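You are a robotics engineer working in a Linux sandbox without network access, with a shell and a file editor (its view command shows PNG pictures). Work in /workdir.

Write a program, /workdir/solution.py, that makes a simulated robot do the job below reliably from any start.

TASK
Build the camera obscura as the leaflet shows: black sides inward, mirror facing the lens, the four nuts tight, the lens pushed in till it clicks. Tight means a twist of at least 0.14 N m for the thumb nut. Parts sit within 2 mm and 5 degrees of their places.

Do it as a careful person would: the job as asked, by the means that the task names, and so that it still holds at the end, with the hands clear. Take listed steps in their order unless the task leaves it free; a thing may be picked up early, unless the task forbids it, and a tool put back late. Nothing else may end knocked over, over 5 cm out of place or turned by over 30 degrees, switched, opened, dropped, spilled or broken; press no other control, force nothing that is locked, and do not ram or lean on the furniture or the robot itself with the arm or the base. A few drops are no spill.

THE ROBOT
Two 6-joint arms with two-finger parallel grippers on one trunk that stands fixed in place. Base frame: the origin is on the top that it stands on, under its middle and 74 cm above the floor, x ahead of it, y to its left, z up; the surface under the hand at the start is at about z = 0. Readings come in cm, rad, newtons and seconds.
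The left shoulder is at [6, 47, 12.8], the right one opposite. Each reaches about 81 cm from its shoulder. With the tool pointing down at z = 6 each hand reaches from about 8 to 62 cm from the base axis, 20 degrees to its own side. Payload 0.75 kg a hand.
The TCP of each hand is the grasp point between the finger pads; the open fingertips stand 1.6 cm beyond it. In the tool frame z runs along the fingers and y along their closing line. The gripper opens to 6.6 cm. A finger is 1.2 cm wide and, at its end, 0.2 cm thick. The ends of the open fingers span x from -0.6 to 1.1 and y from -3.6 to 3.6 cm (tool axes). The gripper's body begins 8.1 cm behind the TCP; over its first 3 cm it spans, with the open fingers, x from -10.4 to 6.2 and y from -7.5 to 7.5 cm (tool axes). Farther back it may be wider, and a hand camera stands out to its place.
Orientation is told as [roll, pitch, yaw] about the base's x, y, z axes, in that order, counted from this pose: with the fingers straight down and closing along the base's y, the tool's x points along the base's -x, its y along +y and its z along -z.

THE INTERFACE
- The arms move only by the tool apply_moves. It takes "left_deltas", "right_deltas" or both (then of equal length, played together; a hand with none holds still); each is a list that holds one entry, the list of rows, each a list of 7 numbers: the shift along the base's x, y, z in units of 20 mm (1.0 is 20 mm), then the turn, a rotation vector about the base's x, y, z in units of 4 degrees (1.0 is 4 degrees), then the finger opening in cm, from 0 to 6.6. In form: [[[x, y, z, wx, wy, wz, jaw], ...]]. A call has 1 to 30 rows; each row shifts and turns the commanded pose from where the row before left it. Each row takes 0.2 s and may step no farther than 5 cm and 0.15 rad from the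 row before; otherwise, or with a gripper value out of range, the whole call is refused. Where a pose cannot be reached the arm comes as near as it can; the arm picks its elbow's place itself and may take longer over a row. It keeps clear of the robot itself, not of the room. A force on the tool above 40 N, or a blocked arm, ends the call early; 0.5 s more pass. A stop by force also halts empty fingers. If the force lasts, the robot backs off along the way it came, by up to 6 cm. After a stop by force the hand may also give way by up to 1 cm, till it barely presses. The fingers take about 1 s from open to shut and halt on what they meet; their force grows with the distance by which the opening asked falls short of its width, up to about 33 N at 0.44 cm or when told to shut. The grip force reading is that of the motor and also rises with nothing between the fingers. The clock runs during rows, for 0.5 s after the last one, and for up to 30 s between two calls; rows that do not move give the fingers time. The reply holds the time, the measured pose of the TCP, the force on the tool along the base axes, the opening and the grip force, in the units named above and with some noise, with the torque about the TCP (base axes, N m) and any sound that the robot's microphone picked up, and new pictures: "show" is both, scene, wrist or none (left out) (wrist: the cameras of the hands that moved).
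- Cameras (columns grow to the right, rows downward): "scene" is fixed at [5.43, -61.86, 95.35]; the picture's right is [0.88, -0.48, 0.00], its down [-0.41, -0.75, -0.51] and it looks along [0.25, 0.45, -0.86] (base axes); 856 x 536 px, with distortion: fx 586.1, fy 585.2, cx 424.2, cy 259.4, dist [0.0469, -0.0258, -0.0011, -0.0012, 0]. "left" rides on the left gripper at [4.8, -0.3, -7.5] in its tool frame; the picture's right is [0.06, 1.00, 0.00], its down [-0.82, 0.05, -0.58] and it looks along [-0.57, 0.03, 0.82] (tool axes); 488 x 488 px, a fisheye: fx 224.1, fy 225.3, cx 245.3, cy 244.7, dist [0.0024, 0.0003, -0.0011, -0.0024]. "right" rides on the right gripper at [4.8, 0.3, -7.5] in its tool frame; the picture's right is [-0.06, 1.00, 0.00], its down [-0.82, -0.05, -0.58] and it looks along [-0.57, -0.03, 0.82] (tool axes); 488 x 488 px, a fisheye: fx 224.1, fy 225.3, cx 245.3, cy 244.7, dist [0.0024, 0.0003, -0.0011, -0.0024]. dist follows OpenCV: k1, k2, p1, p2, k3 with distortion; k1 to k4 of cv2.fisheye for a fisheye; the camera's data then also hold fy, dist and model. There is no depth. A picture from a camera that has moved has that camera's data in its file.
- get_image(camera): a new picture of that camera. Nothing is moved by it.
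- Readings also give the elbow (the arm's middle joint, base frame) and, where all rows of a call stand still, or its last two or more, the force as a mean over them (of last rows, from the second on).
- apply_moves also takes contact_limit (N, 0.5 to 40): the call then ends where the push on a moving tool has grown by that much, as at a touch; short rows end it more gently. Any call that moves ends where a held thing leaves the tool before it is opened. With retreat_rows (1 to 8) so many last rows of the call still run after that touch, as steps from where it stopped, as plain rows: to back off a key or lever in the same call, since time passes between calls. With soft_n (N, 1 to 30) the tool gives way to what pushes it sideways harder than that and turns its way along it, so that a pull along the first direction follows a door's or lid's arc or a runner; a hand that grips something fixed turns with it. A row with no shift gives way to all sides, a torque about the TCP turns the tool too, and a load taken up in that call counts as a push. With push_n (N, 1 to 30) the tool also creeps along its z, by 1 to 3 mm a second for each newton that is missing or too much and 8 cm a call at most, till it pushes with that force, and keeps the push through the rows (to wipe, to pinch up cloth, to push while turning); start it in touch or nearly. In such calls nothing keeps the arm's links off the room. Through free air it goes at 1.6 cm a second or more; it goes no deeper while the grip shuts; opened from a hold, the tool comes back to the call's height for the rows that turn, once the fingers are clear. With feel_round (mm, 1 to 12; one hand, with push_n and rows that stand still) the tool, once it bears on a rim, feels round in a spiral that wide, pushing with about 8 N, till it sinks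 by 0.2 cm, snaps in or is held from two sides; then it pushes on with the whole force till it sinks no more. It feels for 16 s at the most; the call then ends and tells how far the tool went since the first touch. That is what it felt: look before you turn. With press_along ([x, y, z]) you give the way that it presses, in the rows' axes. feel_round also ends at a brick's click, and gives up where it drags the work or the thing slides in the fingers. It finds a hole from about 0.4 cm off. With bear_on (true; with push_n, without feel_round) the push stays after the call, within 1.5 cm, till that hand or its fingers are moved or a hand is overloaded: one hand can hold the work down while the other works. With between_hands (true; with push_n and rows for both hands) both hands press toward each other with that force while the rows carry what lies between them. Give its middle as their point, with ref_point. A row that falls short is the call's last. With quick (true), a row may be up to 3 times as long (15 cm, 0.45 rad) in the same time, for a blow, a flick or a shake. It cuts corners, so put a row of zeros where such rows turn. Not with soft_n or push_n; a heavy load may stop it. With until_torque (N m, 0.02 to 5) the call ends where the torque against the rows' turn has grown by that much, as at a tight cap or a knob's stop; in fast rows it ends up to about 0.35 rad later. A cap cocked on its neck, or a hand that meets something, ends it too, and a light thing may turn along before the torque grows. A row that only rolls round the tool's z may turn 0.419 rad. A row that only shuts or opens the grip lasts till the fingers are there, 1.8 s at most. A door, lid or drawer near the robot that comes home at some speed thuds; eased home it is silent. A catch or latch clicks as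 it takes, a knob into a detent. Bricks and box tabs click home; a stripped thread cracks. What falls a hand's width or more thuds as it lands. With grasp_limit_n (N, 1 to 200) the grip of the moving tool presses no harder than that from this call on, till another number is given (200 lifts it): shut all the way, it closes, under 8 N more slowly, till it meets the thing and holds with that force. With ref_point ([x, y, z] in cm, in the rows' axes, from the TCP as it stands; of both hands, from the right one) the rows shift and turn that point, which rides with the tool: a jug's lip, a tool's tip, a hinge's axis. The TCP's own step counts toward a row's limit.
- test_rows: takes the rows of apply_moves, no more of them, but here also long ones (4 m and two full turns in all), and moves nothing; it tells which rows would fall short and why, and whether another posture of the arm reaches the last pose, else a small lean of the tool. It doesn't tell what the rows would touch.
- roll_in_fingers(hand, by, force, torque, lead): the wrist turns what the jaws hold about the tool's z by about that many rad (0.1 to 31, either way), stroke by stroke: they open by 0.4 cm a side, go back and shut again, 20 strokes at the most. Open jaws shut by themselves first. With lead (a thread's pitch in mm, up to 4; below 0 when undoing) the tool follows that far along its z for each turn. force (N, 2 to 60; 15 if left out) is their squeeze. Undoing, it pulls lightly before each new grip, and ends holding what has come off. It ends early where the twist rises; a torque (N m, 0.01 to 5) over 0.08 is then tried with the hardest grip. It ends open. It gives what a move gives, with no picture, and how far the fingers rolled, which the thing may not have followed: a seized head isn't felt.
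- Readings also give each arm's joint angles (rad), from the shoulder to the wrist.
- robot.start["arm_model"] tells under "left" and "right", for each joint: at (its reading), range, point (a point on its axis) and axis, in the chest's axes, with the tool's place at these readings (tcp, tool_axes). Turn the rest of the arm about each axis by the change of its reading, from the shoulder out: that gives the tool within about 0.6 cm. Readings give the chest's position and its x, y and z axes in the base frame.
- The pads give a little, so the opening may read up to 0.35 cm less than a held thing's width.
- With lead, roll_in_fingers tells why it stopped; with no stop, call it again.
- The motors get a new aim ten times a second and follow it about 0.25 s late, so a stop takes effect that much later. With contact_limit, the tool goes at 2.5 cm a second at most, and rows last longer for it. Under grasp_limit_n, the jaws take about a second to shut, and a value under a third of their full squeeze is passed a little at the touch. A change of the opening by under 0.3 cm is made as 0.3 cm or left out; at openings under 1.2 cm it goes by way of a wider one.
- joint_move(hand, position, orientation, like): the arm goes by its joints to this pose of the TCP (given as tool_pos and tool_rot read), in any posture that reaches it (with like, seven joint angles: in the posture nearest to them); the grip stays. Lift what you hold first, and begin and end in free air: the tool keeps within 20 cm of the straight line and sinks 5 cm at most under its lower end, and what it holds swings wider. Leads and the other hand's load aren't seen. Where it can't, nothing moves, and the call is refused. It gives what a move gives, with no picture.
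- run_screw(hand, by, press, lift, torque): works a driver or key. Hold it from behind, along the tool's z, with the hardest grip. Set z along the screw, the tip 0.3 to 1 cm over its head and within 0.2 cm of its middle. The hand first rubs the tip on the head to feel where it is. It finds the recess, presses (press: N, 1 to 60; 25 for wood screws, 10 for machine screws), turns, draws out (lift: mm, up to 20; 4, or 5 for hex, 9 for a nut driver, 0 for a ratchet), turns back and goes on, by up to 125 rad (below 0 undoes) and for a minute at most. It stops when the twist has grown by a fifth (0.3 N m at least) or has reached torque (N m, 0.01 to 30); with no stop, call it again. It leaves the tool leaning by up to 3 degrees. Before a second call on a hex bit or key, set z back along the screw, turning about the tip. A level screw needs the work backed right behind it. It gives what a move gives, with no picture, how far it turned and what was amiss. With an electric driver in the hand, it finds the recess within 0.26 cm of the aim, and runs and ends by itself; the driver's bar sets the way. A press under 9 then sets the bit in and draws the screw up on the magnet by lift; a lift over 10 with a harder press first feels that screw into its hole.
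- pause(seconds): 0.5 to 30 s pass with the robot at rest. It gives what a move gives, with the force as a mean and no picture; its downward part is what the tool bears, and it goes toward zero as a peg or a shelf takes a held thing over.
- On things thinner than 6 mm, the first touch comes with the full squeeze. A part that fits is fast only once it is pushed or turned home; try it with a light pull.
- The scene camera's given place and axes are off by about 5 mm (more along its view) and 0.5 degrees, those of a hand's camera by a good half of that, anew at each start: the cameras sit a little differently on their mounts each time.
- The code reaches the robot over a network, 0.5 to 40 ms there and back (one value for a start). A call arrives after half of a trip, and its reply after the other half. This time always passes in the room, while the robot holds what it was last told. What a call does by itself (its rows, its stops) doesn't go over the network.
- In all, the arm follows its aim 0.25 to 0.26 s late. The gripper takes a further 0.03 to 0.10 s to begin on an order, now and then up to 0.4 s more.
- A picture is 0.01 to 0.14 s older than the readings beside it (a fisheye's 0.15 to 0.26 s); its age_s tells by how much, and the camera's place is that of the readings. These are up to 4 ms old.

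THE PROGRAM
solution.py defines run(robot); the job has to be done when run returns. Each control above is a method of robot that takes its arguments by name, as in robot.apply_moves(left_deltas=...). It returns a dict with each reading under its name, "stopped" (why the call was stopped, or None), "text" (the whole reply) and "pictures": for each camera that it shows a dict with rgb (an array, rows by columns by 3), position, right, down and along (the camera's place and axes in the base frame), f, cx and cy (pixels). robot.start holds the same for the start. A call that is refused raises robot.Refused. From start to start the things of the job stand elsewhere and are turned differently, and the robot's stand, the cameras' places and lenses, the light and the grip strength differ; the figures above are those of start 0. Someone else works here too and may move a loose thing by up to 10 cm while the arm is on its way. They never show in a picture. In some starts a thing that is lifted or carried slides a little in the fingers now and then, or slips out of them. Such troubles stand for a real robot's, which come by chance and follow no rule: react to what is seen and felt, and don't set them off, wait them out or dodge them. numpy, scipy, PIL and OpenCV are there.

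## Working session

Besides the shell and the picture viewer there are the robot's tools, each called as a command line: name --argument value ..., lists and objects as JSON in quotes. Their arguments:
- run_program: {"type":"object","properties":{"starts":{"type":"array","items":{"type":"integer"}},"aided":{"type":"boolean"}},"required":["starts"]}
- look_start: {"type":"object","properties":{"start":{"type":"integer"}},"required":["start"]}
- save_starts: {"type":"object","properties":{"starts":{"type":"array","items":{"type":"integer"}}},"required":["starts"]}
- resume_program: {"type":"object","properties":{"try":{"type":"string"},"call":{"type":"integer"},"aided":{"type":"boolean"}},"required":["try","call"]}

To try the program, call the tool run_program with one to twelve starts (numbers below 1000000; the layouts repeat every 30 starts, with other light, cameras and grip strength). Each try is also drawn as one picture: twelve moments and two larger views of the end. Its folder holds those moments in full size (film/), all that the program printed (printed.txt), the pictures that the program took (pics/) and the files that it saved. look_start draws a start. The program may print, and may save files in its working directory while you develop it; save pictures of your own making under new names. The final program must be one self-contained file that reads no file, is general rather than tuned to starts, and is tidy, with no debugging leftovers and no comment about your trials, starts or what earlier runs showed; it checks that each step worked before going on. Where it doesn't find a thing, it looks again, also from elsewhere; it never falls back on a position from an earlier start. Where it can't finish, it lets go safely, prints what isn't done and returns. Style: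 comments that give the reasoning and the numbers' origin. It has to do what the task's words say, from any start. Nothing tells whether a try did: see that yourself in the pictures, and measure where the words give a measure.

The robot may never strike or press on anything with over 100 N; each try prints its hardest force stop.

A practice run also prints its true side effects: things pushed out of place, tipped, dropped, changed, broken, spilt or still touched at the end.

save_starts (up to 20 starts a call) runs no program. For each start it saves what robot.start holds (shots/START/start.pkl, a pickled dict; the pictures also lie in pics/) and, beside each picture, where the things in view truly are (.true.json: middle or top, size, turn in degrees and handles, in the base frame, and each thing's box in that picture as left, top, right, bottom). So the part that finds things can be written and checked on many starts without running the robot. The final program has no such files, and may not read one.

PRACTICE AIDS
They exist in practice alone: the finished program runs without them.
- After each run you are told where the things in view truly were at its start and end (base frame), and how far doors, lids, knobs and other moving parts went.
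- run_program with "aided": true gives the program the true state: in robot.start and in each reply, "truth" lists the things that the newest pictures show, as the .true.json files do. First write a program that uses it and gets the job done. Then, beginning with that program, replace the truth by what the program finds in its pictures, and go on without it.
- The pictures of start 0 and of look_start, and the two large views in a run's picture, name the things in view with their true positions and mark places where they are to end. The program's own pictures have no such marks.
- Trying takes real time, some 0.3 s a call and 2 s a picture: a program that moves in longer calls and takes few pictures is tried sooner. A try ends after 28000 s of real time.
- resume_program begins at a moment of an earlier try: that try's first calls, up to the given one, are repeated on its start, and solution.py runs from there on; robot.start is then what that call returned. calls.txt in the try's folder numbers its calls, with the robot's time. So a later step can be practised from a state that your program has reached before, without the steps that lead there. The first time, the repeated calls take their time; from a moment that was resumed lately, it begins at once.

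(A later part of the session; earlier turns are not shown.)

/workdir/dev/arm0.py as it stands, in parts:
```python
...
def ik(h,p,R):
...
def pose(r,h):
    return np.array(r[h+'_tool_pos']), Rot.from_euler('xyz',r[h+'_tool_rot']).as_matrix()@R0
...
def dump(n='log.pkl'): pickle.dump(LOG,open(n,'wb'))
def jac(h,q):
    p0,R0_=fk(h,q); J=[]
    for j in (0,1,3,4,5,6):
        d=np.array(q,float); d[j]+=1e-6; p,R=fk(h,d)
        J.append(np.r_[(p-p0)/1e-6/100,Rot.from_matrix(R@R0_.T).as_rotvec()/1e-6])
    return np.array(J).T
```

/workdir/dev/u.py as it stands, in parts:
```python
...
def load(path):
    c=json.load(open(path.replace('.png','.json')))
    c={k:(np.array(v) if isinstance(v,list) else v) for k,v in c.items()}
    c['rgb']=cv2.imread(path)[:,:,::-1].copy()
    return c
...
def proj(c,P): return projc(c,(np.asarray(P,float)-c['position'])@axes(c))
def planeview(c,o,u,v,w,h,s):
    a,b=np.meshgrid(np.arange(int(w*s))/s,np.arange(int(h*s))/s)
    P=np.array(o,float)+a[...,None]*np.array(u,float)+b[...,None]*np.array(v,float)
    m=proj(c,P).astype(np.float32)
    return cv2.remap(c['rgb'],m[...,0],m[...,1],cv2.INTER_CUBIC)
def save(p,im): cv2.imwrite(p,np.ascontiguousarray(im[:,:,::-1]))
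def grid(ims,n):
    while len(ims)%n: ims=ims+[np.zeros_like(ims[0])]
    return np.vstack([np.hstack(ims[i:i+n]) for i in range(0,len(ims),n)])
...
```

```bash
cd /workdir/dev; python t8.py | grep -E "gbt|gt |gb "; cat t7.py; cat t6.py | head -60; python - <<'E'
import pickle,numpy as np
for s in (0,7,19):
    d=pickle.load(open(f'/workdir/shots/{s}/start.pkl','rb'))
    m=d['arm_model']; print(type(m), m.keys() if s==0 else '')
    if s==0: print(m['left'])
    print({k:v for k,v in d.items() if 'chest' in k})
E
```

```text
0 left 13 gt  mad [0.09 0.17 0.08 0.32 0.14 0.13] off [-0.5  1.4 -1.5 -1.7  3.5  1.1] g [-0.1 -0.1 -1.1  0.4  0. ] b [-0.  0.  0.] [0. 0.] t [0.1 0.  0.3] [ 0.3  0.2 -0.3]
0 left 13 gb  mad [0.05 0.08 0.09 0.44 0.2  0.12] off [ 0.5  0.5  0.3 -1.7  1.6  2.4] g [-0.1  0.   0.8  1.6  0.1] b [ 0.8 -0.   0.6] [0.1 0.5] t [ 0.  0. -0.] [-0. -0.  0.]
0 left 13 gbt mad [0.04 0.06 0.09 0.24 0.13 0.14] off [ 0.5  0.7  0.5 -1.8  1.2  1.9] g [-0.1  0.  -0.9  0.6 -0. ] b [ 0.8 -0.1  1.1] [0.2 0.4] t [0.1 0.1 0.2] [ 0.3  0.1 -0.5]
0 right 22 gt  mad [0.09 0.2  0.09 0.33 0.22 0.17] off [ 0.7  1.5 -2.5 -3.1  2.7 -2.1] g [-0.1  0.3 -1.3 -0.3  0. ] b [-0.  0. -0.] [0. 0.] t [ 0.  -0.   0.2] [-0.2  0.2 -0.5]
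0 right 22 gb  mad [0.05 0.05 0.08 0.33 0.41 0.14] off [ 1.   1.1 -1.6 -3.   1.6 -2.3] g [-0.1  0.5  1.9 -0.2  0.1] b [0.6 0.1 0.3] [ 0. -0.] t [-0. -0.  0.] [0. 0. 0.]
0 right 22 gbt mad [0.06 0.04 0.07 0.34 0.23 0.19] off [ 1.   1.  -1.5 -3.   1.7 -1.9] g [-0.1  0.5 -0.8 -1.1  0. ] b [0.6 0.2 0.6] [-0.  -0.1] t [0.1 0.  0.3] [-0.2  0.2 -0.5]
3 left 14 gt  mad [0.04 0.03 0.02 0.21 0.16 0.11] off [ 1.6  1.3 -0.9 -3.5 -1.6  1.1] g [-0.1  0.2 -0.5 -0.7  0.6] b [ 0.  0. -0.] [0. 0.] t [ 0.2 -0.  -0.2] [ 0.  -0.1 -0.3]
3 left 14 gb  mad [0.11 0.07 0.05 0.13 0.05 0.11] off [ 0.9  3.5 -2.3 -3.3 -1.9  0.7] g [-0.   0.7  0.7 -0.6  0.7] b [-0.6 -0.1  0.3] [-2.3 -0.7] t [ 0. -0. -0.] [0. 0. 0.]
3 left 14 gbt mad [0.03 0.03 0.02 0.08 0.1  0.11] off [ 0.7  1.  -0.9 -3.5 -1.7  0.4] g [-0.1  0.2 -0.8 -0.6  0.5] b [-0.8 -0.2 -0. ] [0.4 0.1] t [ 0.2  0.  -0.3] [-0.  -0.2 -0.1]
3 right 22 gt  mad [0.07 0.07 0.08 0.2  0.15 0.12] off [ 0.2  1.  -1.8 -2.3  0.5 -1. ] g [-0.   0.5 -0.5 -0.6  1.1] b [ 0. -0.  0.] [0. 0.] t [ 0.1 -0.  -0.2] [ 0.2 -0.1 -0.2]
3 right 22 gb  mad [0.12 0.09 0.07 0.2  0.29 0.13] off [ 0.3  0.9 -1.8 -2.   0.4 -1.2] g [-0.   0.6  0.5 -0.3  1.1] b [0.2 0.1 0.1] [ 0.1 -0.5] t [ 0. -0.  0.] [0. 0. 0.]
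3 right 22 gbt mad [0.06 0.03 0.04 0.17 0.17 0.12] off [ 0.5  0.2 -0.1 -1.9  0.6 -0.9] g [ 0.   0.1 -0.7 -0.8  1.1] b [ 0.4  0.2 -0.4] [-0.3 -0.3] t [ 0.2  0.  -0.4] [ 0.1 -0.1 -0.2]
from cal import *
from parts import *
from arm0 import fk,ik
from scipy.optimize import least_squares
out=[]
for run,s in (('005_start0',0),('008_start3',3)):
    B=bodies(s,skip=('mirror block','frosted screen') if s==0 else ())
    L=[r for r in pickle.load(open(f'../runs/{run}/log.pkl','rb')) if r and r['pictures'].get(r['hand']) and r['tag'] not in ('jaw','')]
    Vs=fix_mount([mkview(r,r['hand']) for r in L]); last={}
    for v in Vs:
        vis=[b for b in B if np.linalg.norm(v.project(b[1][:3,3])-[244,200])<215 and np.linalg.norm(b[1][:3,3]-v.T[:3,3])<45]
        T0=v.T.copy(); best=(0,)
        cands=[T0]
        if v.hand in last:
            dR,dp=last[v.hand]; cands=[frame(v.tool[:3,3]+dp,dR@v.tool[:3,:3])@v.mount]
        cands+=[cands[0]@twist(np.r_[0,0,0,sg*.05*e]) for e in np.eye(3) for sg in (1,-1)]
        for c in cands:
            v.T=c.copy()
            try: q,_=fit_view(v,vis,reaches=(16,10,6,3,2),sig=(1,1,1,.06,.06,.06))
            except Exception as e: continue
            if q>best[0]: best=(q,v.T.copy())
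            if q>.68: break
        if best[0]>.55:
            T=best[1]@inv(v.mount); last[v.hand]=(T[:3,:3]@v.tool[:3,:3].T,T[:3,3]-v.tool[:3,3])
            out.append((s,v.hand,v.r['tag'],v.tool,T,best[0],len(vis),v.r[v.hand+'_wrist_force']))
        print(s,v.hand[0],v.r['tag'],round(best[0],2),len(vis),end='; ',flush=True)
pickle.dump(out,open('errs.pkl','wb'))
from cal import *
import sys
D=np.radians
def post(p,v=None):
    g,d,a=p['g'],p['d'],p['a']
    return [box((-a,d),(-a,d),(0,8),WOOD),box((d,a),(-a,-g),(0,8),WOOD),box((-a,-g),(d,a),(0,8),WOOD),box((d,a),(g,a),(0,8),WOOD),box((g,d),(d,a),(0,8),WOOD),Cyl((0,0),p['r'],7.9,8.005,HOLE)]
def top(p,v=None):
    t,c,w=p['t'],p['cx'],p['w']
    return [box((-8.3,c-w),5.4,(0,t),WOOD),box((c+w,8.3),5.4,(0,t),WOOD),box((c-w,c+w),(w,5.4),(0,t),WOOD),box((c-w,c+w),(-5.4,-w),(0,t),WOOD),
      *rim(c,p['i'],p['o'],(t,t+p['rh']),BRASS),Cyl((p['kx'],0),p['kr'],p['k0'],p['k1'],BRASS),
      *[Cyl((a*p['rx'],b*p['ry']),p['r'],t-.05,t+.005,HOLE) for a in (1,-1) for b in (1,-1)]]
def hood(p,v=None):
    a,i,lo,k=3.6,p['i'],p['lo'],p['k']
    return [box((-a,-i),a,(0,5.5),BLACK),box((i,a),i,(0,p['lo2']),BLACK),*[Prism([(0,-i),(0,a),(lo,a),(5.5,k),(5.5,-i)],*y,BLACK,axis='y') for y in ((-a,-i),(i,a))]]
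def mirror(p,v=None):
    return [Prism([(0,-2.7),(0,2.7),(p['hi'],2.7),(p['hi'],p['k']),(p['lo'],-2.7)],-2.7,2.7,BLACK,axis='y',faces=[((-1,0,1),ANY)])]
def screen(p,v=None):
    return [*rim(0,p['i'],2.9,(0,1.4),WOOD),box(p['i'],p['i'],(0,p['z']),PANE)]
def nut(p,v=None): return [Cyl((0,0),p['R'],0,1.2,BRASS),Cyl((0,0),p['r'],1.1,1.205,HOLE)]
def board(p,v=None):
    return [box(3.65,.2,(0,7.6),WOOD,faces=[((0,1,0),BLACK)]),Cyl((p['z'],0),p['R'],-.2-p['l'],-.2,BRASS,axis='y'),Cyl((p['z'],0),p['r'],-.205-p['l'],.205,ANY,axis='y')]
def stand(p,v=None):
    return [box(p['a'],p['b'],(0,p['h']),WOOD),*[box(p['a'],y,(p['h'],p['h2']),WOOD) for y in ((p['g'],p['o']),(-p['o'],-p['g']))]]
def lens(p,v=None):
    z=p['z']; return [Cyl((0,z),p['R'],p['x0'],p['x1'],BRASS,axis='x'),Cyl((0,z),p['r'],p['x1'],p['x2'],BRASS,axis='x'),Cyl((0,z),p['g'],p['x0']-.005,p['x0']+.1,BLACK,axis='x'),
       box((p['c0'],p['c1']),p['cb'],(0,p['ch']),WOOD),*[box((p['c0'],p['c1']),y,(p['ch'],p['cw']),WOOD) for y in ((p['ci'],p['cb']),(-p['cb'],-p['ci']))]]
J={'post':(post,dict(g=.25,d=.6,a=1.1,r=.3),['g','d','r'],'005_start0',flat(32.2,18.8,D(-178))),
 'top':(top,dict(t=.6,cx=2,w=2.5,i=3,o=3.3,rh=.4,kx=-3.6,kr=.85,k0=1.8,k1=2.8,rx=7.2,ry=4.3,r=.35),None,'005_start0',flat(21.8,-32.9,D(-11))),
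 'hood':(hood,dict(i=3.35,lo=2.5,lo2=2.5,k=-1.2),None,'005_start0',flat(44.3,-26.4,D(35))),
 'mirror':(mirror,dict(hi=6.2,k=2.6,lo=.8),None,'008_start3',flat(19.6,-34.3,D(-83))),
 'screen':(screen,dict(i=2.55,z=.5),None,'005_start0',flat(59.4,-44.5,D(-105))),
 'nut':(nut,dict(R=1.,r=.22),['R','r'],'005_start0',flat(35.1,-35.2,0)),
 'board':(board,dict(z=3.8,R=1.9,l=1.,r=1.5),None,'005_start0',flat(16.6,20.3,D(-80),.8)),
 'end':(lambda p,v=None:stand(p)+[box(3.65,(p['y']-.2,p['y']+.2),(.8,8.4),WOOD,faces=[((0,1,0),BLACK)])],dict(a=2.7,b=2.6,h=.6,h2=1.9,g=.3,o=.9,y=0.),None,'005_start0',flat(30.4,29.8,D(-99))),
 'lens':(lens,dict(z=2.5,R=1.9,r=1.5,x0=-2,x1=2,x2=3.3,g=1.55,c0=-2,c1=1.8,cb=2.7,ci=1.9,ch=.6,cw=1.6),None,'005_start0',flat(44.0,-49.3,D(-14)))}
if __name__=='__main__':
  ims=[]
  for k in sys.argv[1:]:
    b,p,free,run,T=J[k]; Vs=fix_mount(views(run,k))
    if k=='screen': Vs=Vs[:2]
    for v in Vs:
        # slide the camera sideways to the best match
        best=None; T0=v.T.copy()
        for dx in (-1.2,0,1.2):
          for dy in (-1.2,0,1.2):
            v.T=frame((dx,dy,0))@T0; q=fit_view(v,[(b(p),T)],reaches=(14,10,6,4,2),sig=(.7,.7,.7,.04,.04,.04))
            if best is None or q[0]>best[0]: best=(q[0],v.T.copy())
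        v.T=best[1]
    print(k); p=calibrate(b,p,free or list(p),Vs,[T]*len(Vs),reaches=(5,4,3,3,2,2,1.5,1.5),sig=(1,1,1,.05,.05,.05))
    o=[overlay(v,[(b(p),T)],size=260) for v in Vs][:6]; ims+=o+[0*o[0]]*(6-len(o))
  u.save('a.png',u.grid(ims,6))
<class 'dict'> dict_keys(['left', 'right'])
{'at': [0.90809, 0.30613, 0.0, 1.19764, 0.0, 1.65195, 0.9053], 'range': [[-3.05433, 3.05433], [-1.81514, 1.22173], [0.0, 0.0], [0.03491, 3.10669], [-3.05433, 3.05433], [-1.8326, 2.19911], [-3.05433, 3.05433]], 'point': [[6.0, 47.0, -4.8], [6.0, 47.0, 0.0], [6.0, 47.0, 0.0], [15.06, 35.4, 26.81], [27.34, 19.67, 28.15], [33.47, 11.8, 28.82], [33.38, 11.92, 18.35]], 'axis': [[0.0, 0.0, -1.0], [0.7883, 0.6153, 0.0], [0.0, 0.0, 0.0], [0.7883, 0.6153, 0.0], [-0.6139, 0.7865, -0.067], [0.7883, 0.6153, 0.0], [0.0087, -0.0112, 0.9999]], 'slides': [False, False, False, False, False, False, False], 'tcp': [33.31, 12.02, 8.85], 'tool_axes': [[-1.0, 0.0019, 0.0079], [0.002, 0.9999, 0.0112], [-0.0079, 0.0112, -0.9999]]}
{'chest position': [-0.01, 0.0, 12.8], 'chest axes': [[1.0, 0.0, 0.0], [0.0, 1.0, 0.0], [0.0, 0.0, 1.0]]}
<class 'dict'> 
{'chest position': [0.0, 0.02, 12.82], 'chest axes': [[1.0, 0.0004, 0.0], [-0.0004, 1.0, 0.0], [0.0, 0.0, 1.0]]}
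<class 'dict'> 
{'chest position': [0.01, 0.0, 12.79], 'chest axes': [[1.0, 0.0004, 0.0], [-0.0004, 1.0, 0.0], [0.0, 0.0, 1.0]]}
```

```bash
cd /workdir; ls runs/006_start0 runs/007_start3 runs/008_start3 | head -40; head -c 3500 runs/007_start3/printed.txt; head -5 runs/007_start3/calls.txt | cut -c1-300
```

```text
runs/006_start0:
calls.txt
film
film.png
log.pkl
pics
printed.txt
solution.py

runs/007_start3:
calls.txt
film
film.png
log.pkl
pics
printed.txt
solution.py

runs/008_start3:
calls.txt
film
film.png
log.pkl
pics
printed.txt
solution.py
left  cmd [33. 40. 22.] err [0.06 0.06 0.26] [-0.173  0.515  0.173] [7.0, -2.6, 3.8] None 2.4
right  cmd [ 28. -12.  19.] err [ 0.1   0.03 -0.69] [-1.016  0.791 -0.398] [6.5, 9.2, 2.7] None 3.9
right zero cmd [ 28. -12.  19.] err [ 0.09  0.03 -0.69] [-1.016  0.791 -0.398] [6.9, 8.6, 2.1] None 4.6
right zero cmd [ 28. -12.  19.] err [ 0.08  0.02 -0.69] [-1.016  0.791 -0.398] [5.0, 7.9, 1.9] None 5.3
right zero cmd [ 28. -12.  19.] err [ 0.07  0.01 -0.69] [-1.016  0.791 -0.398] [5.0, 8.3, 1.5] None 6.0
right zero cmd [ 28. -12.  19.] err [ 0.06  0.01 -0.69] [-1.016  0.791 -0.398] [5.5, 7.4, 2.1] None 6.7
right zero cmd [ 28. -12.  19.] err [ 0.05  0.   -0.68] [-1.016  0.791 -0.398] [5.4, 7.5, 1.6] None 7.4
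right zero cmd [ 28. -12.  19.] err [ 0.03 -0.01 -0.69] [-1.016  0.791 -0.398] [4.3, 6.1, 1.3] None 8.2
right zero cmd [ 28. -12.  19.] err [ 0.03 -0.02 -0.68] [-1.016  0.791 -0.398] [4.3, 6.8, 1.5] None 8.9
right zero cmd [ 28. -12.  19.] err [ 0.02 -0.02 -0.68] [-1.016  0.791 -0.398] [4.4, 7.0, 1.8] None 9.6
right zero cmd [ 28. -12.  19.] err [ 0.01 -0.02 -0.67] [-0.996  0.737 -0.399] [5.0, 6.1, 0.4] None 10.3
right zero cmd [ 28. -12.  19.] err [ 0.01 -0.03 -0.66] [-0.996  0.737 -0.399] [4.3, 5.7, 0.8] None 11.0
right zero cmd [ 28. -12.  19.] err [ 0.   -0.03 -0.66] [-0.996  0.737 -0.399] [3.6, 6.0, 0.6] None 11.7
right zero cmd [ 28. -12.  19.] err [ 0.   -0.03 -0.65] [-0.997  0.736 -0.284] [2.9, 5.3, 0.8] None 12.4
right zero cmd [ 28. -12.  19.] err [-0.01 -0.03 -0.64] [-0.997  0.736 -0.284] [5.1, 4.2, 1.4] None 13.1
right zero cmd [ 28. -12.  19.] err [ 0.   -0.04 -0.62] [-0.997  0.736 -0.284] [3.1, 5.4, 1.0] None 13.9
right zero10 cmd [ 28. -12.  19.] err [-0.02 -0.04 -0.59] [-0.904  0.648 -0.285] [3.2, 5.1, 1.0] None 16.6
right zero10 cmd [ 28. -12.  19.] err [-0.03 -0.04 -0.55] [-0.904  0.648 -0.285] [1.7, 4.2, 0.4] None 19.3
right zero10 cmd [ 28. -12.  19.] err [-0.04 -0.04 -0.52] [-0.757  0.579 -0.287] [2.4, 3.3, 0.1] None 22.0
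right x+ cmd [ 28.05 -12.    19.  ] err [-0.09 -0.04 -0.51] [-0.757  0.579 -0.287] [1.9, 3.9, 0.3] None 22.7
right x+ cmd [ 28.1 -12.   19. ] err [-0.13 -0.02 -0.5 ] [-0.758  0.579 -0.172] [-0.2, 0.1, -1.7] None 23.4
right x+ cmd [ 28.15 -12.    19.  ] err [-0.18 -0.02 -0.49] [-0.758  0.579 -0.172] [-0.3, 0.0, -2.3] None 24.1
right x+ cmd [ 28.2 -12.   19. ] err [-0.22 -0.01 -0.47] [-0.758  0.579 -0.172] [0.1, 0.3, -1.0] None 24.9
right x+ cmd [ 28.25 -12.    19.  ] err [-0.23 -0.03 -0.45] [-0.719  0.47  -0.115] [0.1, 0.6, -1.5] None 25.6
right x+ cmd [ 28.3 -12.   19. ] err [-0.24 -0.07 -0.42] [-0.612  0.51  -0.116] [-0.4, -0.2, -1.2] None 26.3
right x+ cmd [ 28.35 -12.    19.  ] err [-0.24 -0.09 -0.4 ] [-0.612  0.51  -0.116] [-0.1, -0.3, -2.3] None 27.0
right x+ cmd [ 28.4 -12.   19. ] err [-0.26 -0.11 -0.41] [-0.612  0.51  -0.116] [-0.7, -1.0, -2.5] None 27.7
right x+ cmd [ 28.45 -12.    19.  ] err [-0.29 -0.11 -0.4 ] [-0.612  0.51  -0.116] [-2.6, -1.8, -2.6] None 28.4
right x+ cmd [ 28.5 -12.   19. ] err [-0.22 -0.15 -0.37] [-0.572  0.402 -0.116] [-2.6, -3.1, -3.7] None 29.1
right x+ cmd [ 28.55 -12.    19.  ] err [-0.25 -0.15 -0.34] [-0.465  0.441 -0.117] [-3.6, -3.9, -2.8] None 29.8
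right x+ cmd [ 28.6 -12.   19. ] err [-0.29 -0.14 -0.32] [-0.465  0.441 -0.117] [-2.3, -2.3, -3.7] None 30.6
right x- cmd [ 28.55 -12.    19.  ] err [-0.25 -0.11 -0.3 ] [-0.445  0.387 -0.117] [-2.5, -2.1, -1.7] None 31.3
right x- cmd [ 28.5 -12.   19. ] err [-0.16 -0.12 -0.28] [-0.445  0.387 -0.117] [-2.1, -1.9, -1 2.4 s apply_moves
2 3.9 s apply_moves
3 4.6 s apply_moves
4 5.3 s apply_moves
5 6.0 s apply_moves
```

```bash
cd /workdir/dev; cat ../runs/007_start3/solution.py; cat > t9.py <<'E'
from arm0 import *
import matplotlib; matplotlib.use('Agg')
import matplotlib.pyplot as plt
L=[r for r in pickle.load(open('../runs/007_start3/log.pkl','rb')) if r and r['hand']=='right']
IX=[0,1,3,4,5,6]
A=[];Q=[];Tq=[]
for r in L:
    q=ik('right',*pose(r,'right')); a=ik('right',*r['cmd']); J=jac('right',q)
    A.append(a[IX]);Q.append(q[IX]);Tq.append(J.T@np.r_[r['right_wrist_force'],r['right_wrist_torque']])
A,Q,Tq=map(np.array,(A,Q,Tq))
f,ax=plt.subplots(6,1,figsize=(12,11))
for j in range(6):
    ax[j].plot((A[:,j]-Q[:,j])*1e3,'b.-'); ax[j].plot((Q[:,j]-np.median(Q[:,j])).clip(-.03,.03)*1e3,'g.-'); b=ax[j].twinx(); b.plot(-Tq[:,j],'r.-'); ax[j].grid()
plt.tight_layout(); plt.savefig('a.png',dpi=85)
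print([(i,r['tag']) for i,r in enumerate(L) if i==0 or r['tag']!=L[i-1]['tag']])
E
python t9.py
```

```text
import sys; sys.path.insert(0,'/workdir/dev')
from arm0 import *
def run(robot):
    L=Arm(robot,'left'); R=Arm(robot,'right')
    L.go([33,40,22],E(0,0,0))
    R.go([28,-12,19],E(0,0,20))
    for i in range(14): R.go(R.p,still=0,tag='zero')
    for i in range(3): R.go(R.p,still=10,tag='zero10')
    for i in range(12): R.go(R.p+[0.05,0,0],still=0,tag='x+')
    for i in range(20): R.go(R.p-[0.05,0,0],still=0,tag='x-')
    for i in range(3):
        R.go([28,-40,14],still=4); R.go(R.p,still=20); R.go([28,-12,19],still=4); R.go(R.p,still=20)
    dump()Traceback (most recent call last):
  File "/workdir/dev/t9.py", line 2, in <module>
    import matplotlib; matplotlib.use('Agg')
    ^^^^^^^^^^^^^^^^^
ModuleNotFoundError: No module named 'matplotlib'
```

```bash
cd /workdir/dev; cat > plot.py <<'E'
import numpy as np, cv2
def plot(panels,path='a.png',w=1000,h=150):
    ims=[]
    for name,series in panels:
        im=np.full((h,w,3),255,np.uint8); al=np.concatenate([np.asarray(s,float) for s in series]); lo,hi=np.nanmin(al),np.nanmax(al)+1e-9
        Y=lambda v:(h-8-(np.asarray(v)-lo)/(hi-lo)*(h-16))
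        if lo<0<hi: cv2.line(im,(0,int(Y(0))),(w,int(Y(0))),(200,200,200))
        for s,c in zip(series,[(255,0,0),(0,0,255),(0,160,0),(0,0,0),(200,0,200)]):
            P=np.c_[np.linspace(40,w-5,len(s)),Y(s)].astype(np.int32); cv2.polylines(im,[P],False,c,1,cv2.LINE_AA)
            for p in P: cv2.circle(im,tuple(map(int,p)),2,c,-1)
        cv2.putText(im,f'{hi:.1f} {name}',(0,12),0,.4,(0,0,0)); cv2.putText(im,f'{lo:.1f}',(0,h-3),0,.4,(0,0,0)); im[-1]=0; ims.append(im)
    cv2.imwrite(path,np.vstack(ims))
E
cat > t9.py <<'E'
from arm0 import *
from plot import plot
L=[r for r in pickle.load(open('../runs/007_start3/log.pkl','rb')) if r and r['hand']=='right']
IX=[0,1,3,4,5,6]
A=[];Q=[];Tq=[]
for r in L:
    q=ik('right',*pose(r,'right')); a=ik('right',*r['cmd']); J=jac('right',q)
    A.append(a[IX]);Q.append(q[IX]);Tq.append(J.T@np.r_[r['right_wrist_force'],r['right_wrist_torque']])
A,Q,Tq=map(np.array,(A,Q,Tq))
P=[]
for j in range(6):
    d=(A[:,j]-Q[:,j]); k=-np.linalg.lstsq(np.c_[d,np.ones(len(d))],Tq[:,j],rcond=None)[0][0]; print(j,k,np.abs(Tq[:,j]).max())
    P.append((f'J{j}',[d*1e3,-Tq[:,j]/k*1e3]))
plot(P)
print([(i,r['tag']) for i,r in enumerate(L) if i==0 or r['tag']!=L[i-1]['tag']])
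E
python t9.py
```

```text
0 4.597432029505214 0.9198912948252305
1 -23.222033448910114 1.3168667753903418
2 167.6180287164569 3.1646021269689304
3 11.381636837016432 0.37681727452101654
4 -65.77343175585854 2.0496704248933515
5 1.0227593227552874 0.0605285174822937
[(0, ''), (1, 'zero'), (15, 'zero10'), (18, 'x+'), (30, 'x-'), (50, '')]
```

View /workdir/dev/a.png

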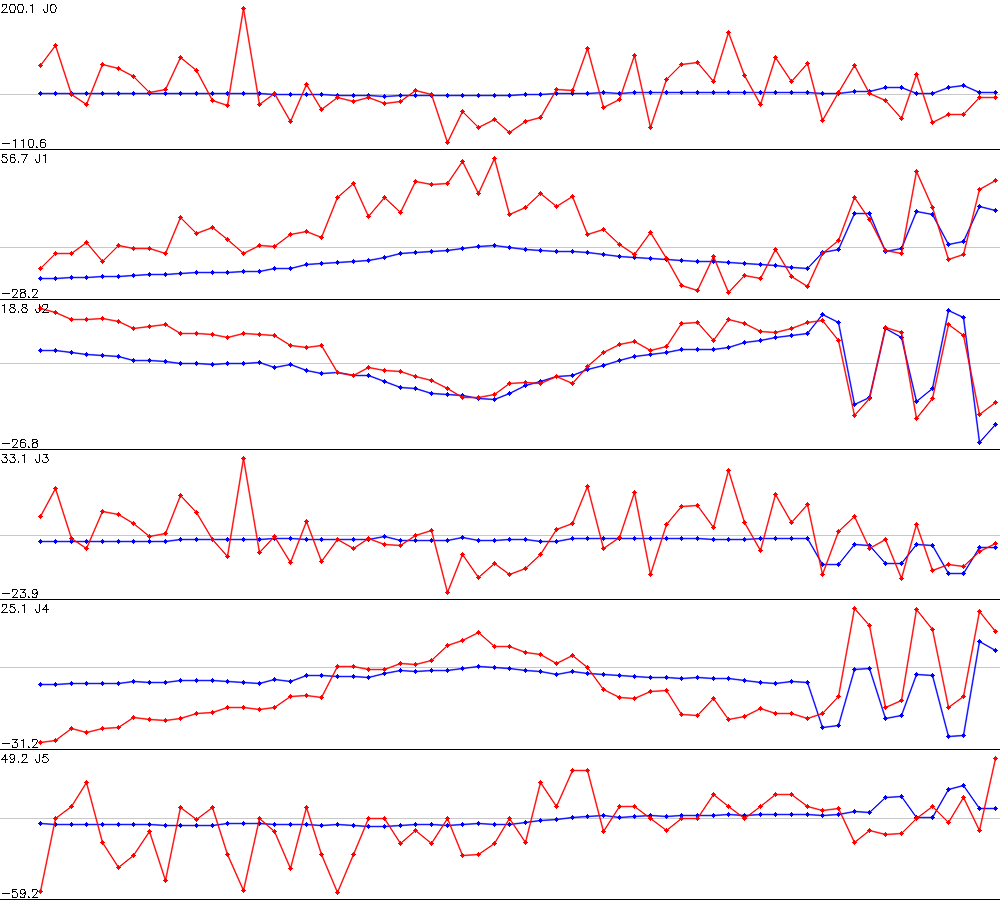

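```bash
mkdir -p /workdir/src; cd /workdir/src; cat > a_geo.py <<'E'
import itertools

import cv2
import numpy as np
from scipy.spatial.transform import Rotation

# ---------------------------------------------------------------- frames (cm, rad)

EYE = np.eye(4)
DEG = np.pi / 180


def frame(place=(0, 0, 0), axes=EYE[:3, :3]):
    T = EYE.copy()
    T[:3, :3], T[:3, 3] = axes, place
    return T


def turn(vector):
    return cv2.Rodrigues(np.array(vector, float))[0]


def twist(six):
    """A shift and a rotation vector as a frame."""
    return frame(six[:3], turn(six[3:]))


def untwist(T):
    return np.r_[T[:3, 3], Rotation.from_matrix(T[:3, :3]).as_rotvec()]


def shift(x=0., y=0., z=0.):
    return frame((x, y, z))


def about(axis, angle):
    c, s, T = np.cos(angle), np.sin(angle), EYE.copy()
    i, j = (axis + 1) % 3, (axis + 2) % 3
    T[i, i], T[i, j], T[j, i], T[j, j] = c, -s, s, c
    return T


def flat(x, y, yaw, z=0.):
    return shift(x, y, z) @ about(2, yaw)


def yaw_of(T):
    return np.arctan2(T[1, 0], T[0, 0])


def inv(T):
    return frame(-T[:3, 3] @ T[:3, :3], T[:3, :3].T)


def at(T, points):
    return np.asarray(points, float) @ T[:3, :3].T + T[:3, 3]


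def norm(v):
    return np.sqrt(np.square(v).sum(-1))


def unit(v):
    return v / (norm(v)[..., None] + 1e-12)


def wrap(angle):
    return (angle + np.pi) % (2 * np.pi) - np.pi


def offset(A, B):
    """The shift and the turn, along the base's axes, that lead from frame A to frame B."""
    return np.r_[B[:3, 3] - A[:3, 3], untwist(B @ inv(A))[3:]]


def moved(T, six):
    return frame(T[:3, 3] + six[:3], turn(six[3:]) @ T[:3, :3])
E
cat > /workdir/solution.py <<'E'
import sys,time,pickle; sys.path.insert(0,'/workdir/src')
from a_geo import *
np.set_printoptions(precision=1,suppress=True,linewidth=200)
SH={'left':np.array([6,47,12.8]),'right':np.array([6,-47,12.8])}
DOWN=about(1,np.pi)
def fk(h,q):
    return shift(*SH[h])@about(2,q[0])@about(1,q[1])@shift(5.95,0,30)@about(1,q[2])@shift(z=30)@about(2,q[3])@about(1,q[4])@about(2,q[5])@shift(z=19.98)
def ik(h,T):
    w=T[:3,3]-19.98*T[:3,2]-SH[h]; a=np.arctan2(w[1],w[0]); r=np.hypot(w[0],w[1]); d=np.hypot(r,w[2])
    l1=np.hypot(5.95,30); o=np.arctan2(5.95,30); e=np.arccos((d*d-l1*l1-900)/(60*l1))
    q2=np.arctan2(r,w[2])-np.arctan2(30*np.sin(e),l1+30*np.cos(e))-o; q4=e+o
    M=inv(about(2,a)@about(1,q2+q4))@T
    return np.array([a,q2,q4,np.arctan2(M[1,2],M[0,2]),np.arccos(M[2,2]),np.arctan2(M[2,1],-M[2,0])])
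def read(r,h): return frame(r[h+'_tool_pos'],Rotation.from_euler('xyz',r[h+'_tool_rot']).as_matrix())@DOWN
LOG=[]
class A:
    def __init__(s,robot,h): s.robot=robot; s.h=h; s.q=ik(h,read(robot.start,h)); s.aim=s.q.copy(); s.raw=s.aim.copy(); s.d=np.array([3,15,6,5,5,5])*1e-3
    def send(s,aims,still=0,tag=''):
        rows=[]; a=s.aim
        for b in aims:
            o=offset(fk(s.h,a),fk(s.h,b)); rows.append(list(o[:3]/2)+list(o[3:]/DEG/4)+[6.6]); a=b
        rows+=[[0]*6+[6.6]]*still
        r=s.robot.apply_moves(**{s.h+'_deltas':[rows]})
        q=ik(s.h,read(r,s.h)); dq=q-s.q
        LOG.append(dict(tag=tag,h=s.h,daim=a-s.aim,q=q,dq=dq,clock=r['clock'],F=r[s.h+'_wrist_force'],M=r[s.h+'_wrist_torque']))
        s.q=q; s.aim=a; return dq
    def go(s,q):
        n=int(max(1,np.ceil(np.abs(q-s.aim).max()/.06)))
        g=q+s.d*np.sign(q-s.q); aims=list(np.linspace(s.aim,g,n+1)[1:])
        while len(aims)>28: s.send(aims[:20]); aims=aims[20:]
        dq=s.send(aims,1,'go'); s.aim=s.q+s.d*np.sign(dq)
    def settle(s,q,n=6):
        tol=np.array([.6,1.5,.8,1.5,1.5,2])*1e-3; out=[]
        for i in range(n):
            e=q-s.q; out.append(norm(offset(fk(s.h,s.q),fk(s.h,q))[:2])*10)
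            g=np.where(abs(e)<tol,s.q,q+s.d*np.sign(e)*.8)
            dq=s.send([g],0,'settle')
            s.aim=np.where(abs(dq)>2*tol,s.q+s.d*np.sign(dq)*.8,np.clip(s.aim,s.q-.7*s.d,s.q+.7*s.d))
        print(np.array(out),(q-s.q)*1e3)
def run(robot):
    t=time.time()
    R=A(robot,'right')
    for p in ([28,-12,19],[30,-30,14],[22,-3,16]):
        q=ik('right',flat(p[0],p[1],.3,p[2])@DOWN); R.go(q); R.settle(q)
        for j in range(6):
            k=[2,6,3,3,3,3][j]*1e-3
            for sg,n in ((1,4),(-1,7),(1,7)):
                for i in range(n): R.send([R.aim+sg*k*np.eye(6)[j]*1.3],0,f'j{j}')
            R.aim=np.clip(R.aim,R.q-R.d,R.q+R.d)
        if p[0]==30: break
    pickle.dump(LOG,open('log.pkl','wb')); print('wall',t%1000,time.time()%1000,len(LOG))
E
```

```text
(no output)
```

run_program --starts '[3,11]'

```text
start 3: the program ran to its end; ended at 168 s after 230 calls; force stops 0; side effects: none; picture: runs/009_start3/film.png
truly, at the start (base frame, cm): camera base middle [18.8, -1.8, 5.5], turned -87.0 degrees; mirror block middle [19.6, -34.3, 3.1], turned -83.0 degrees; grooved post middle [35.3, 26.0, 4.0], turned -70.0 degrees; grooved post middle [15.1, 27.5, 4.0], turned 111.0 degrees; grooved post middle [40.4, 22.2, 4.0], turned 61.0 degrees; grooved post middle [8.1, 29.2, 4.0], turned -19.0 degrees; side panel middle [15.0, 16.2, 4.6], turned -57.0 degrees; side panel middle [25.0, 18.9, 4.6], turned -59.0 degrees; end panel middle [32.1, 33.5, 4.6], turned -93.0 degrees; lens board middle [21.3, 36.1, 4.6], turned -104.0 degrees; top plate middle [1.9, -16.2, 1.4], turned -72.0 degrees; frosted screen middle [30.0, -49.8, 0.7], turned -44.0 degrees; viewing hood middle [41.3, 0.1, 2.8], turned 3.0 degrees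; thumb nut middle [36.3, 8.0, 0.6], turned 74.0 degrees; thumb nut middle [47.6, -18.1, 0.6], turned -162.0 degrees; thumb nut middle [40.3, -35.9, 0.6], turned 31.0 degrees
truly, at the end (base frame, cm): camera base middle [18.8, -1.8, 5.5], turned -87.0 degrees; mirror block middle [19.6, -34.3, 3.1], turned -83.0 degrees; grooved post middle [35.3, 26.0, 4.0], turned -70.0 degrees; grooved post middle [15.1, 27.5, 4.0], turned 111.0 degrees; grooved post middle [40.4, 22.2, 4.0], turned 61.0 degrees; grooved post middle [8.1, 29.2, 4.0], turned -19.0 degrees; side panel middle [15.0, 16.2, 4.6], turned -57.0 degrees; side panel middle [25.0, 18.9, 4.6], turned -59.0 degrees; end panel middle [32.1, 33.5, 4.6], turned -93.0 degrees; lens board middle [21.3, 36.1, 4.6], turned -104.0 degrees; top plate middle [1.9, -16.2, 1.4], turned -72.0 degrees; frosted screen middle [30.0, -49.8, 0.7], turned -44.0 degrees; viewing hood middle [41.3, 0.1, 2.8], turned 3.0 degrees; thumb nut middle [36.3, 8.0, 0.6], turned 74.0 degrees; thumb nut middle [47.6, -18.1, 0.6], turned -162.0 degrees; thumb nut middle [40.3, -35.9, 0.6], turned 31.0 degrees
[2.1 0.3 2.1 0.9 1.5 0.7] [-2.5  1.1  0.5 -1.3 -3.1 -3.4]
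[2.1 0.7 0.5 0.4 0.6 0.6] [-0.3  4.8 -0.  -1.7 -0.  -0.8]
wall 268.22801065444946 390.109295129776 230

start 11: the program ran to its end; ended at 170 s after 230 calls; force stops 0; side effects: none; picture: runs/009_start11/film.png
truly, at the start (base frame, cm): camera base middle [25.6, 3.8, 5.5], turned -9.0 degrees; mirror block middle [18.1, -28.9, 3.1], turned -91.0 degrees; grooved post middle [47.3, 5.7, 4.0], turned -33.0 degrees; grooved post middle [47.2, 30.7, 4.0], turned -141.0 degrees; grooved post middle [8.3, 9.7, 4.0], turned 28.0 degrees; grooved post middle [11.2, 26.6, 4.0], turned -64.0 degrees; side panel middle [25.8, 25.3, 4.6], turned -97.0 degrees; side panel middle [35.2, 22.5, 4.6], turned -82.0 degrees; end panel middle [37.2, 37.5, 4.6], turned -81.0 degrees; lens board middle [20.4, 37.7, 4.6], turned -102.0 degrees; top plate middle [33.4, -25.9, 1.4], turned -177.0 degrees; frosted screen middle [44.7, -40.1, 0.7], turned 22.0 degrees; viewing hood middle [48.3, -7.8, 2.8], turned -98.0 degrees; thumb nut middle [44.9, -17.2, 0.6], turned -105.0 degrees; thumb nut middle [13.2, -15.7, 0.6], turned -120.0 degrees; thumb nut middle [24.2, -12.7, 0.6], turned -24.0 degrees
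truly, at the end (base frame, cm): camera base middle [25.6, 3.8, 5.5], turned -9.0 degrees; mirror block middle [18.1, -28.9, 3.1], turned -91.0 degrees; grooved post middle [47.3, 5.7, 4.0], turned -33.0 degrees; grooved post middle [47.2, 30.7, 4.0], turned -141.0 degrees; grooved post middle [8.3, 9.7, 4.0], turned 28.0 degrees; grooved post middle [11.2, 26.6, 4.0], turned -64.0 degrees; side panel middle [25.8, 25.3, 4.6], turned -97.0 degrees; side panel middle [35.2, 22.5, 4.6], turned -82.0 degrees; end panel middle [37.2, 37.5, 4.6], turned -81.0 degrees; lens board middle [20.4, 37.7, 4.6], turned -102.0 degrees; top plate middle [33.4, -25.9, 1.4], turned -177.0 degrees; frosted screen middle [44.7, -40.1, 0.7], turned 22.0 degrees; viewing hood middle [48.3, -7.8, 2.8], turned -98.0 degrees; thumb nut middle [44.9, -17.2, 0.6], turned -105.0 degrees; thumb nut middle [13.2, -15.7, 0.6], turned -120.0 degrees; thumb nut middle [24.2, -12.7, 0.6], turned -24.0 degrees
[0.5 1.1 1.  0.6 0.7 0.4] [ 0.1  1.1 -2.2 -0.2  3.9  2.1]
[1.3 0.4 0.9 0.6 0.6 1. ] [-1.3  1.2 -0.2  1.  -4.5 -3.6]
wall 266.89744758605957 389.61287546157837 230
```

```bash
cd /workdir/dev; cat > t9.py <<'E'
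import pickle,numpy as np
from plot import plot
P=[]
for s in (3,11):
  L=pickle.load(open(f'../runs/009_start{s}/log.pkl','rb'))
  A=np.cumsum([l['daim'] for l in L],0); Q=np.array([l['q'] for l in L])
  for j in range(6):
    idx=[i for i,l in enumerate(L) if l['tag']=='j%d'%j]
    if s==3: P.append([f'J{j}',[[],[]]])
    for k in (0,18):
        ii=idx[k:k+18]; i0=ii[0]-1
        P[j][1][0]+=list((A[ii,j]-A[i0,j])*1e3); P[j][1][1]+=list((Q[ii,j]-Q[i0,j])*1e3)
    oth=[i for i,l in enumerate(L) if l['tag'][0]=='j' and l['tag']!='j%d'%j]
    print(s,j,'rms move when others are stepped',np.round(np.std([L[i]['dq'][j] for i in oth])*1e3,2))
plot(P)
E
python t9.py
```

```text
3 0 rms move when others are stepped 0.76
3 1 rms move when others are stepped 0.84
3 2 rms move when others are stepped 0.87
3 3 rms move when others are stepped 1.52
3 4 rms move when others are stepped 1.43
3 5 rms move when others are stepped 1.75
11 0 rms move when others are stepped 0.81
11 1 rms move when others are stepped 0.77
11 2 rms move when others are stepped 0.8
11 3 rms move when others are stepped 1.01
11 4 rms move when others are stepped 1.6
11 5 rms move when others are stepped 1.74
```

View /workdir/dev/a.png

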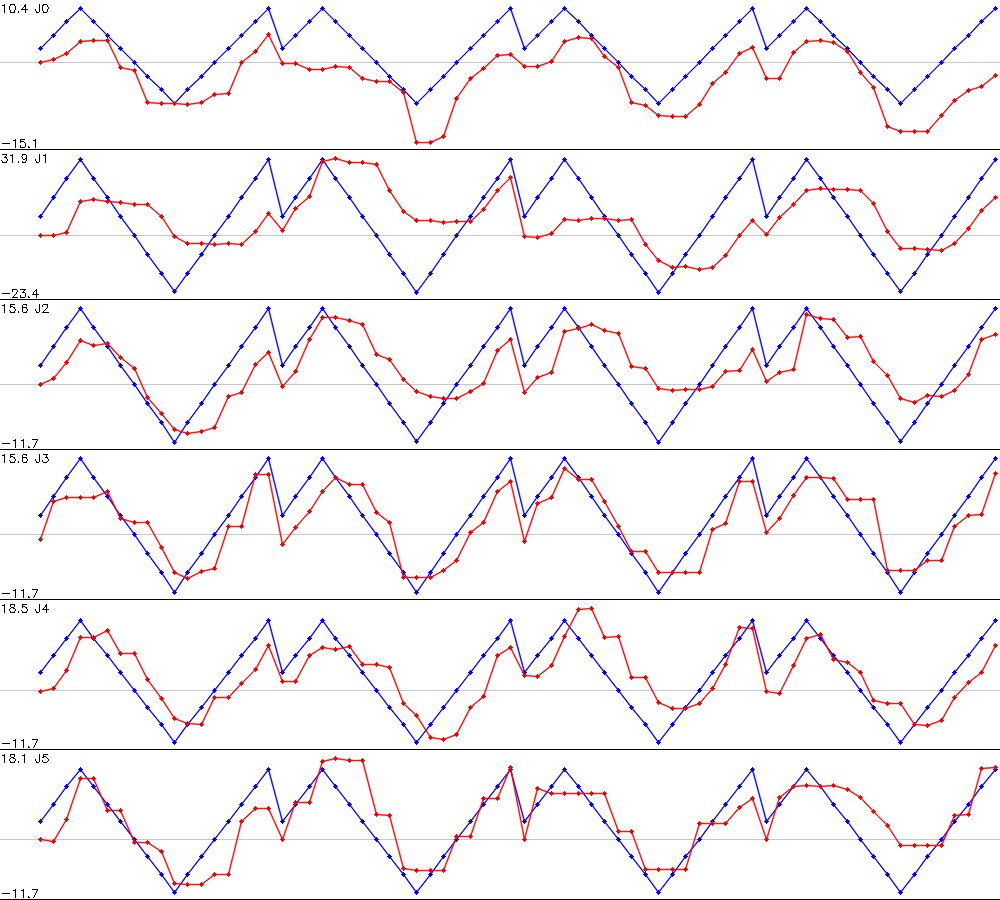

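```bash
cd /workdir/dev; python - <<'E'
import pickle,u,numpy as np,cv2
L=pickle.load(open('../runs/005_start0/log.pkl','rb'))
print([(i,r['tag'],r['hand'][0]) for i,r in enumerate(L) if r and r['pictures']])
for h in ('left','right'):
    print(h,[tuple(int(x) for x in np.percentile(r['pictures'][h]['rgb'][:250].reshape(-1,3),85,axis=0)) for r in L if r and h in r['pictures']][::2])
ims=[cv2.imread(f'../shots/{s}/pics/000_{h}.png')[:,:,::-1] for s,h in ((5,'left'),(23,'left'),(9,'right'))]
u.save('a.png',u.grid(ims,3))
E
```

```text
[(3, 'base', 'r'), (4, 'base', 'r'), (5, 'base', 'r'), (6, 'base', 'r'), (7, 'base', 'r'), (8, 'base', 'r'), (12, 'top', 'r'), (13, 'top', 'r'), (14, 'top', 'r'), (15, 'top', 'r'), (16, 'top', 'r'), (17, 'top', 'r'), (21, 'nut', 'r'), (22, 'nut', 'r'), (25, 'hood', 'r'), (26, 'hood', 'r'), (27, 'hood', 'r'), (28, 'hood', 'r'), (29, 'hood', 'r'), (30, 'hood', 'r'), (34, 'lens', 'r'), (35, 'lens', 'r'), (36, 'lens', 'r'), (37, 'lens', 'r'), (38, 'lens', 'r'), (39, 'lens', 'r'), (43, 'mirror', 'r'), (44, 'mirror', 'r'), (45, 'mirror', 'r'), (46, 'mirror', 'r'), (47, 'mirror', 'r'), (48, 'mirror', 'r'), (52, 'screen', 'r'), (53, 'screen', 'r'), (54, 'screen', 'r'), (55, 'screen', 'r'), (56, '', 'r'), (59, 'post', 'l'), (60, 'post', 'l'), (61, 'post', 'l'), (62, 'post', 'l'), (63, 'post', 'l'), (64, 'post', 'l'), (68, 'board', 'l'), (69, 'board', 'l'), (70, 'board', 'l'), (71, 'board', 'l'), (72, 'board', 'l'), (73, 'board', 'l'), (77, 'end', 'l'), (78, 'end', 'l'), (79, 'end', 'l'), (80, 'end', 'l'), (81, 'end', 'l'), (82, 'end', 'l'), (86, 'side', 'l'), (87, 'side', 'l'), (88, 'side', 'l'), (89, 'side', 'l'), (90, 'side', 'l'), (91, 'side', 'l')]
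left [(255, 239, 201), (233, 217, 185), (254, 235, 198), (247, 232, 202), (254, 241, 212), (244, 228, 195), (233, 217, 184), (241, 225, 193), (237, 220, 186), (217, 201, 169), (213, 198, 169), (216, 199, 169)]
right [(247, 232, 197), (247, 234, 205), (227, 214, 182), (218, 205, 173), (245, 230, 197), (231, 218, 184), (242, 228, 195), (223, 211, 181), (255, 250, 215), (215, 203, 174), (230, 218, 187), (245, 231, 197), (242, 228, 195), (243, 229, 196), (251, 238, 203), (255, 248, 213), (213, 204, 184), (204, 194, 169), (218, 206, 175)]
```

View /workdir/dev/a.png

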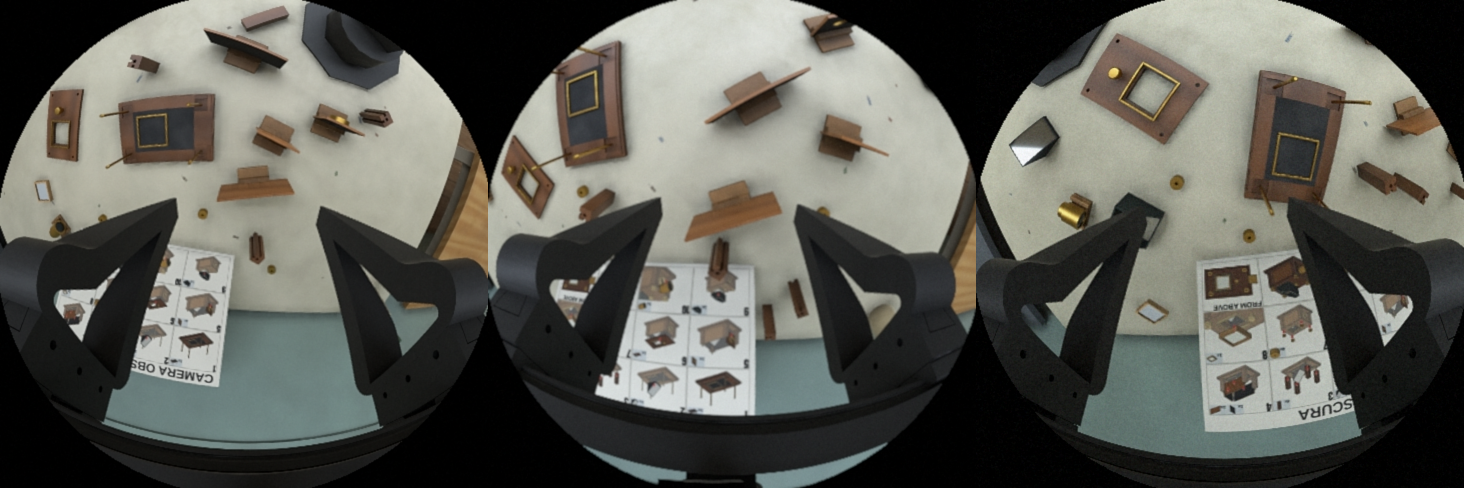

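```bash
cd /workdir/dev; cat > t10.py <<'E'
import u,numpy as np,cv2
from scipy.optimize import least_squares
c=u.load('../shots/0/pics/000_scene.png')
px=np.array([(617,301),(739,172),(552,18),(470,160)],float)
def corners(x):
    cx,cy,yaw,w,l,t=x; d=np.array([np.cos(yaw),np.sin(yaw),0]); s=np.array([-np.sin(yaw),np.cos(yaw),0]); up=d*np.sin(t)+np.array([0,0,np.cos(t)]); o=np.array([cx,cy,0.2])
    return np.array([o-s*w/2,o-s*w/2+up*l,o+s*w/2+up*l,o+s*w/2])
o=least_squares(lambda x:(u.proj(c,corners(x))-px)[:3].ravel(),[50,-10,0,30,35,.4]); print(o.x,np.degrees(o.x[[2,5]]),u.proj(c,corners(o.x)))
ims=[]
for s in range(30):
    c=u.load(f'../shots/{s}/pics/000_scene.png')
    im=u.planeview(c,(95,75,0),(0,-1,0),(-1,0,0),150,110,1.7)
    for x in (50,):cv2.line(im,(0,int((95-x)*1.7)),(400,int((95-x)*1.7)),(255,0,0))
    cv2.line(im,(int(75*1.7),0),(int(75*1.7),400),(255,0,0))
    cv2.putText(im,str(s),(2,14),0,.5,(255,255,0),2); ims.append(im)
u.save('a.png',u.grid(ims,6))
E
python t10.py
```

```text
[ 57.18896882 -15.54218444   0.0898129   42.3225804   30.18592375
   0.48076167] [ 5.14590034 27.5456148 ] [[617.         301.        ]
 [739.         172.        ]
 [552.          18.        ]
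 [477.09479666 152.71905908]]
```

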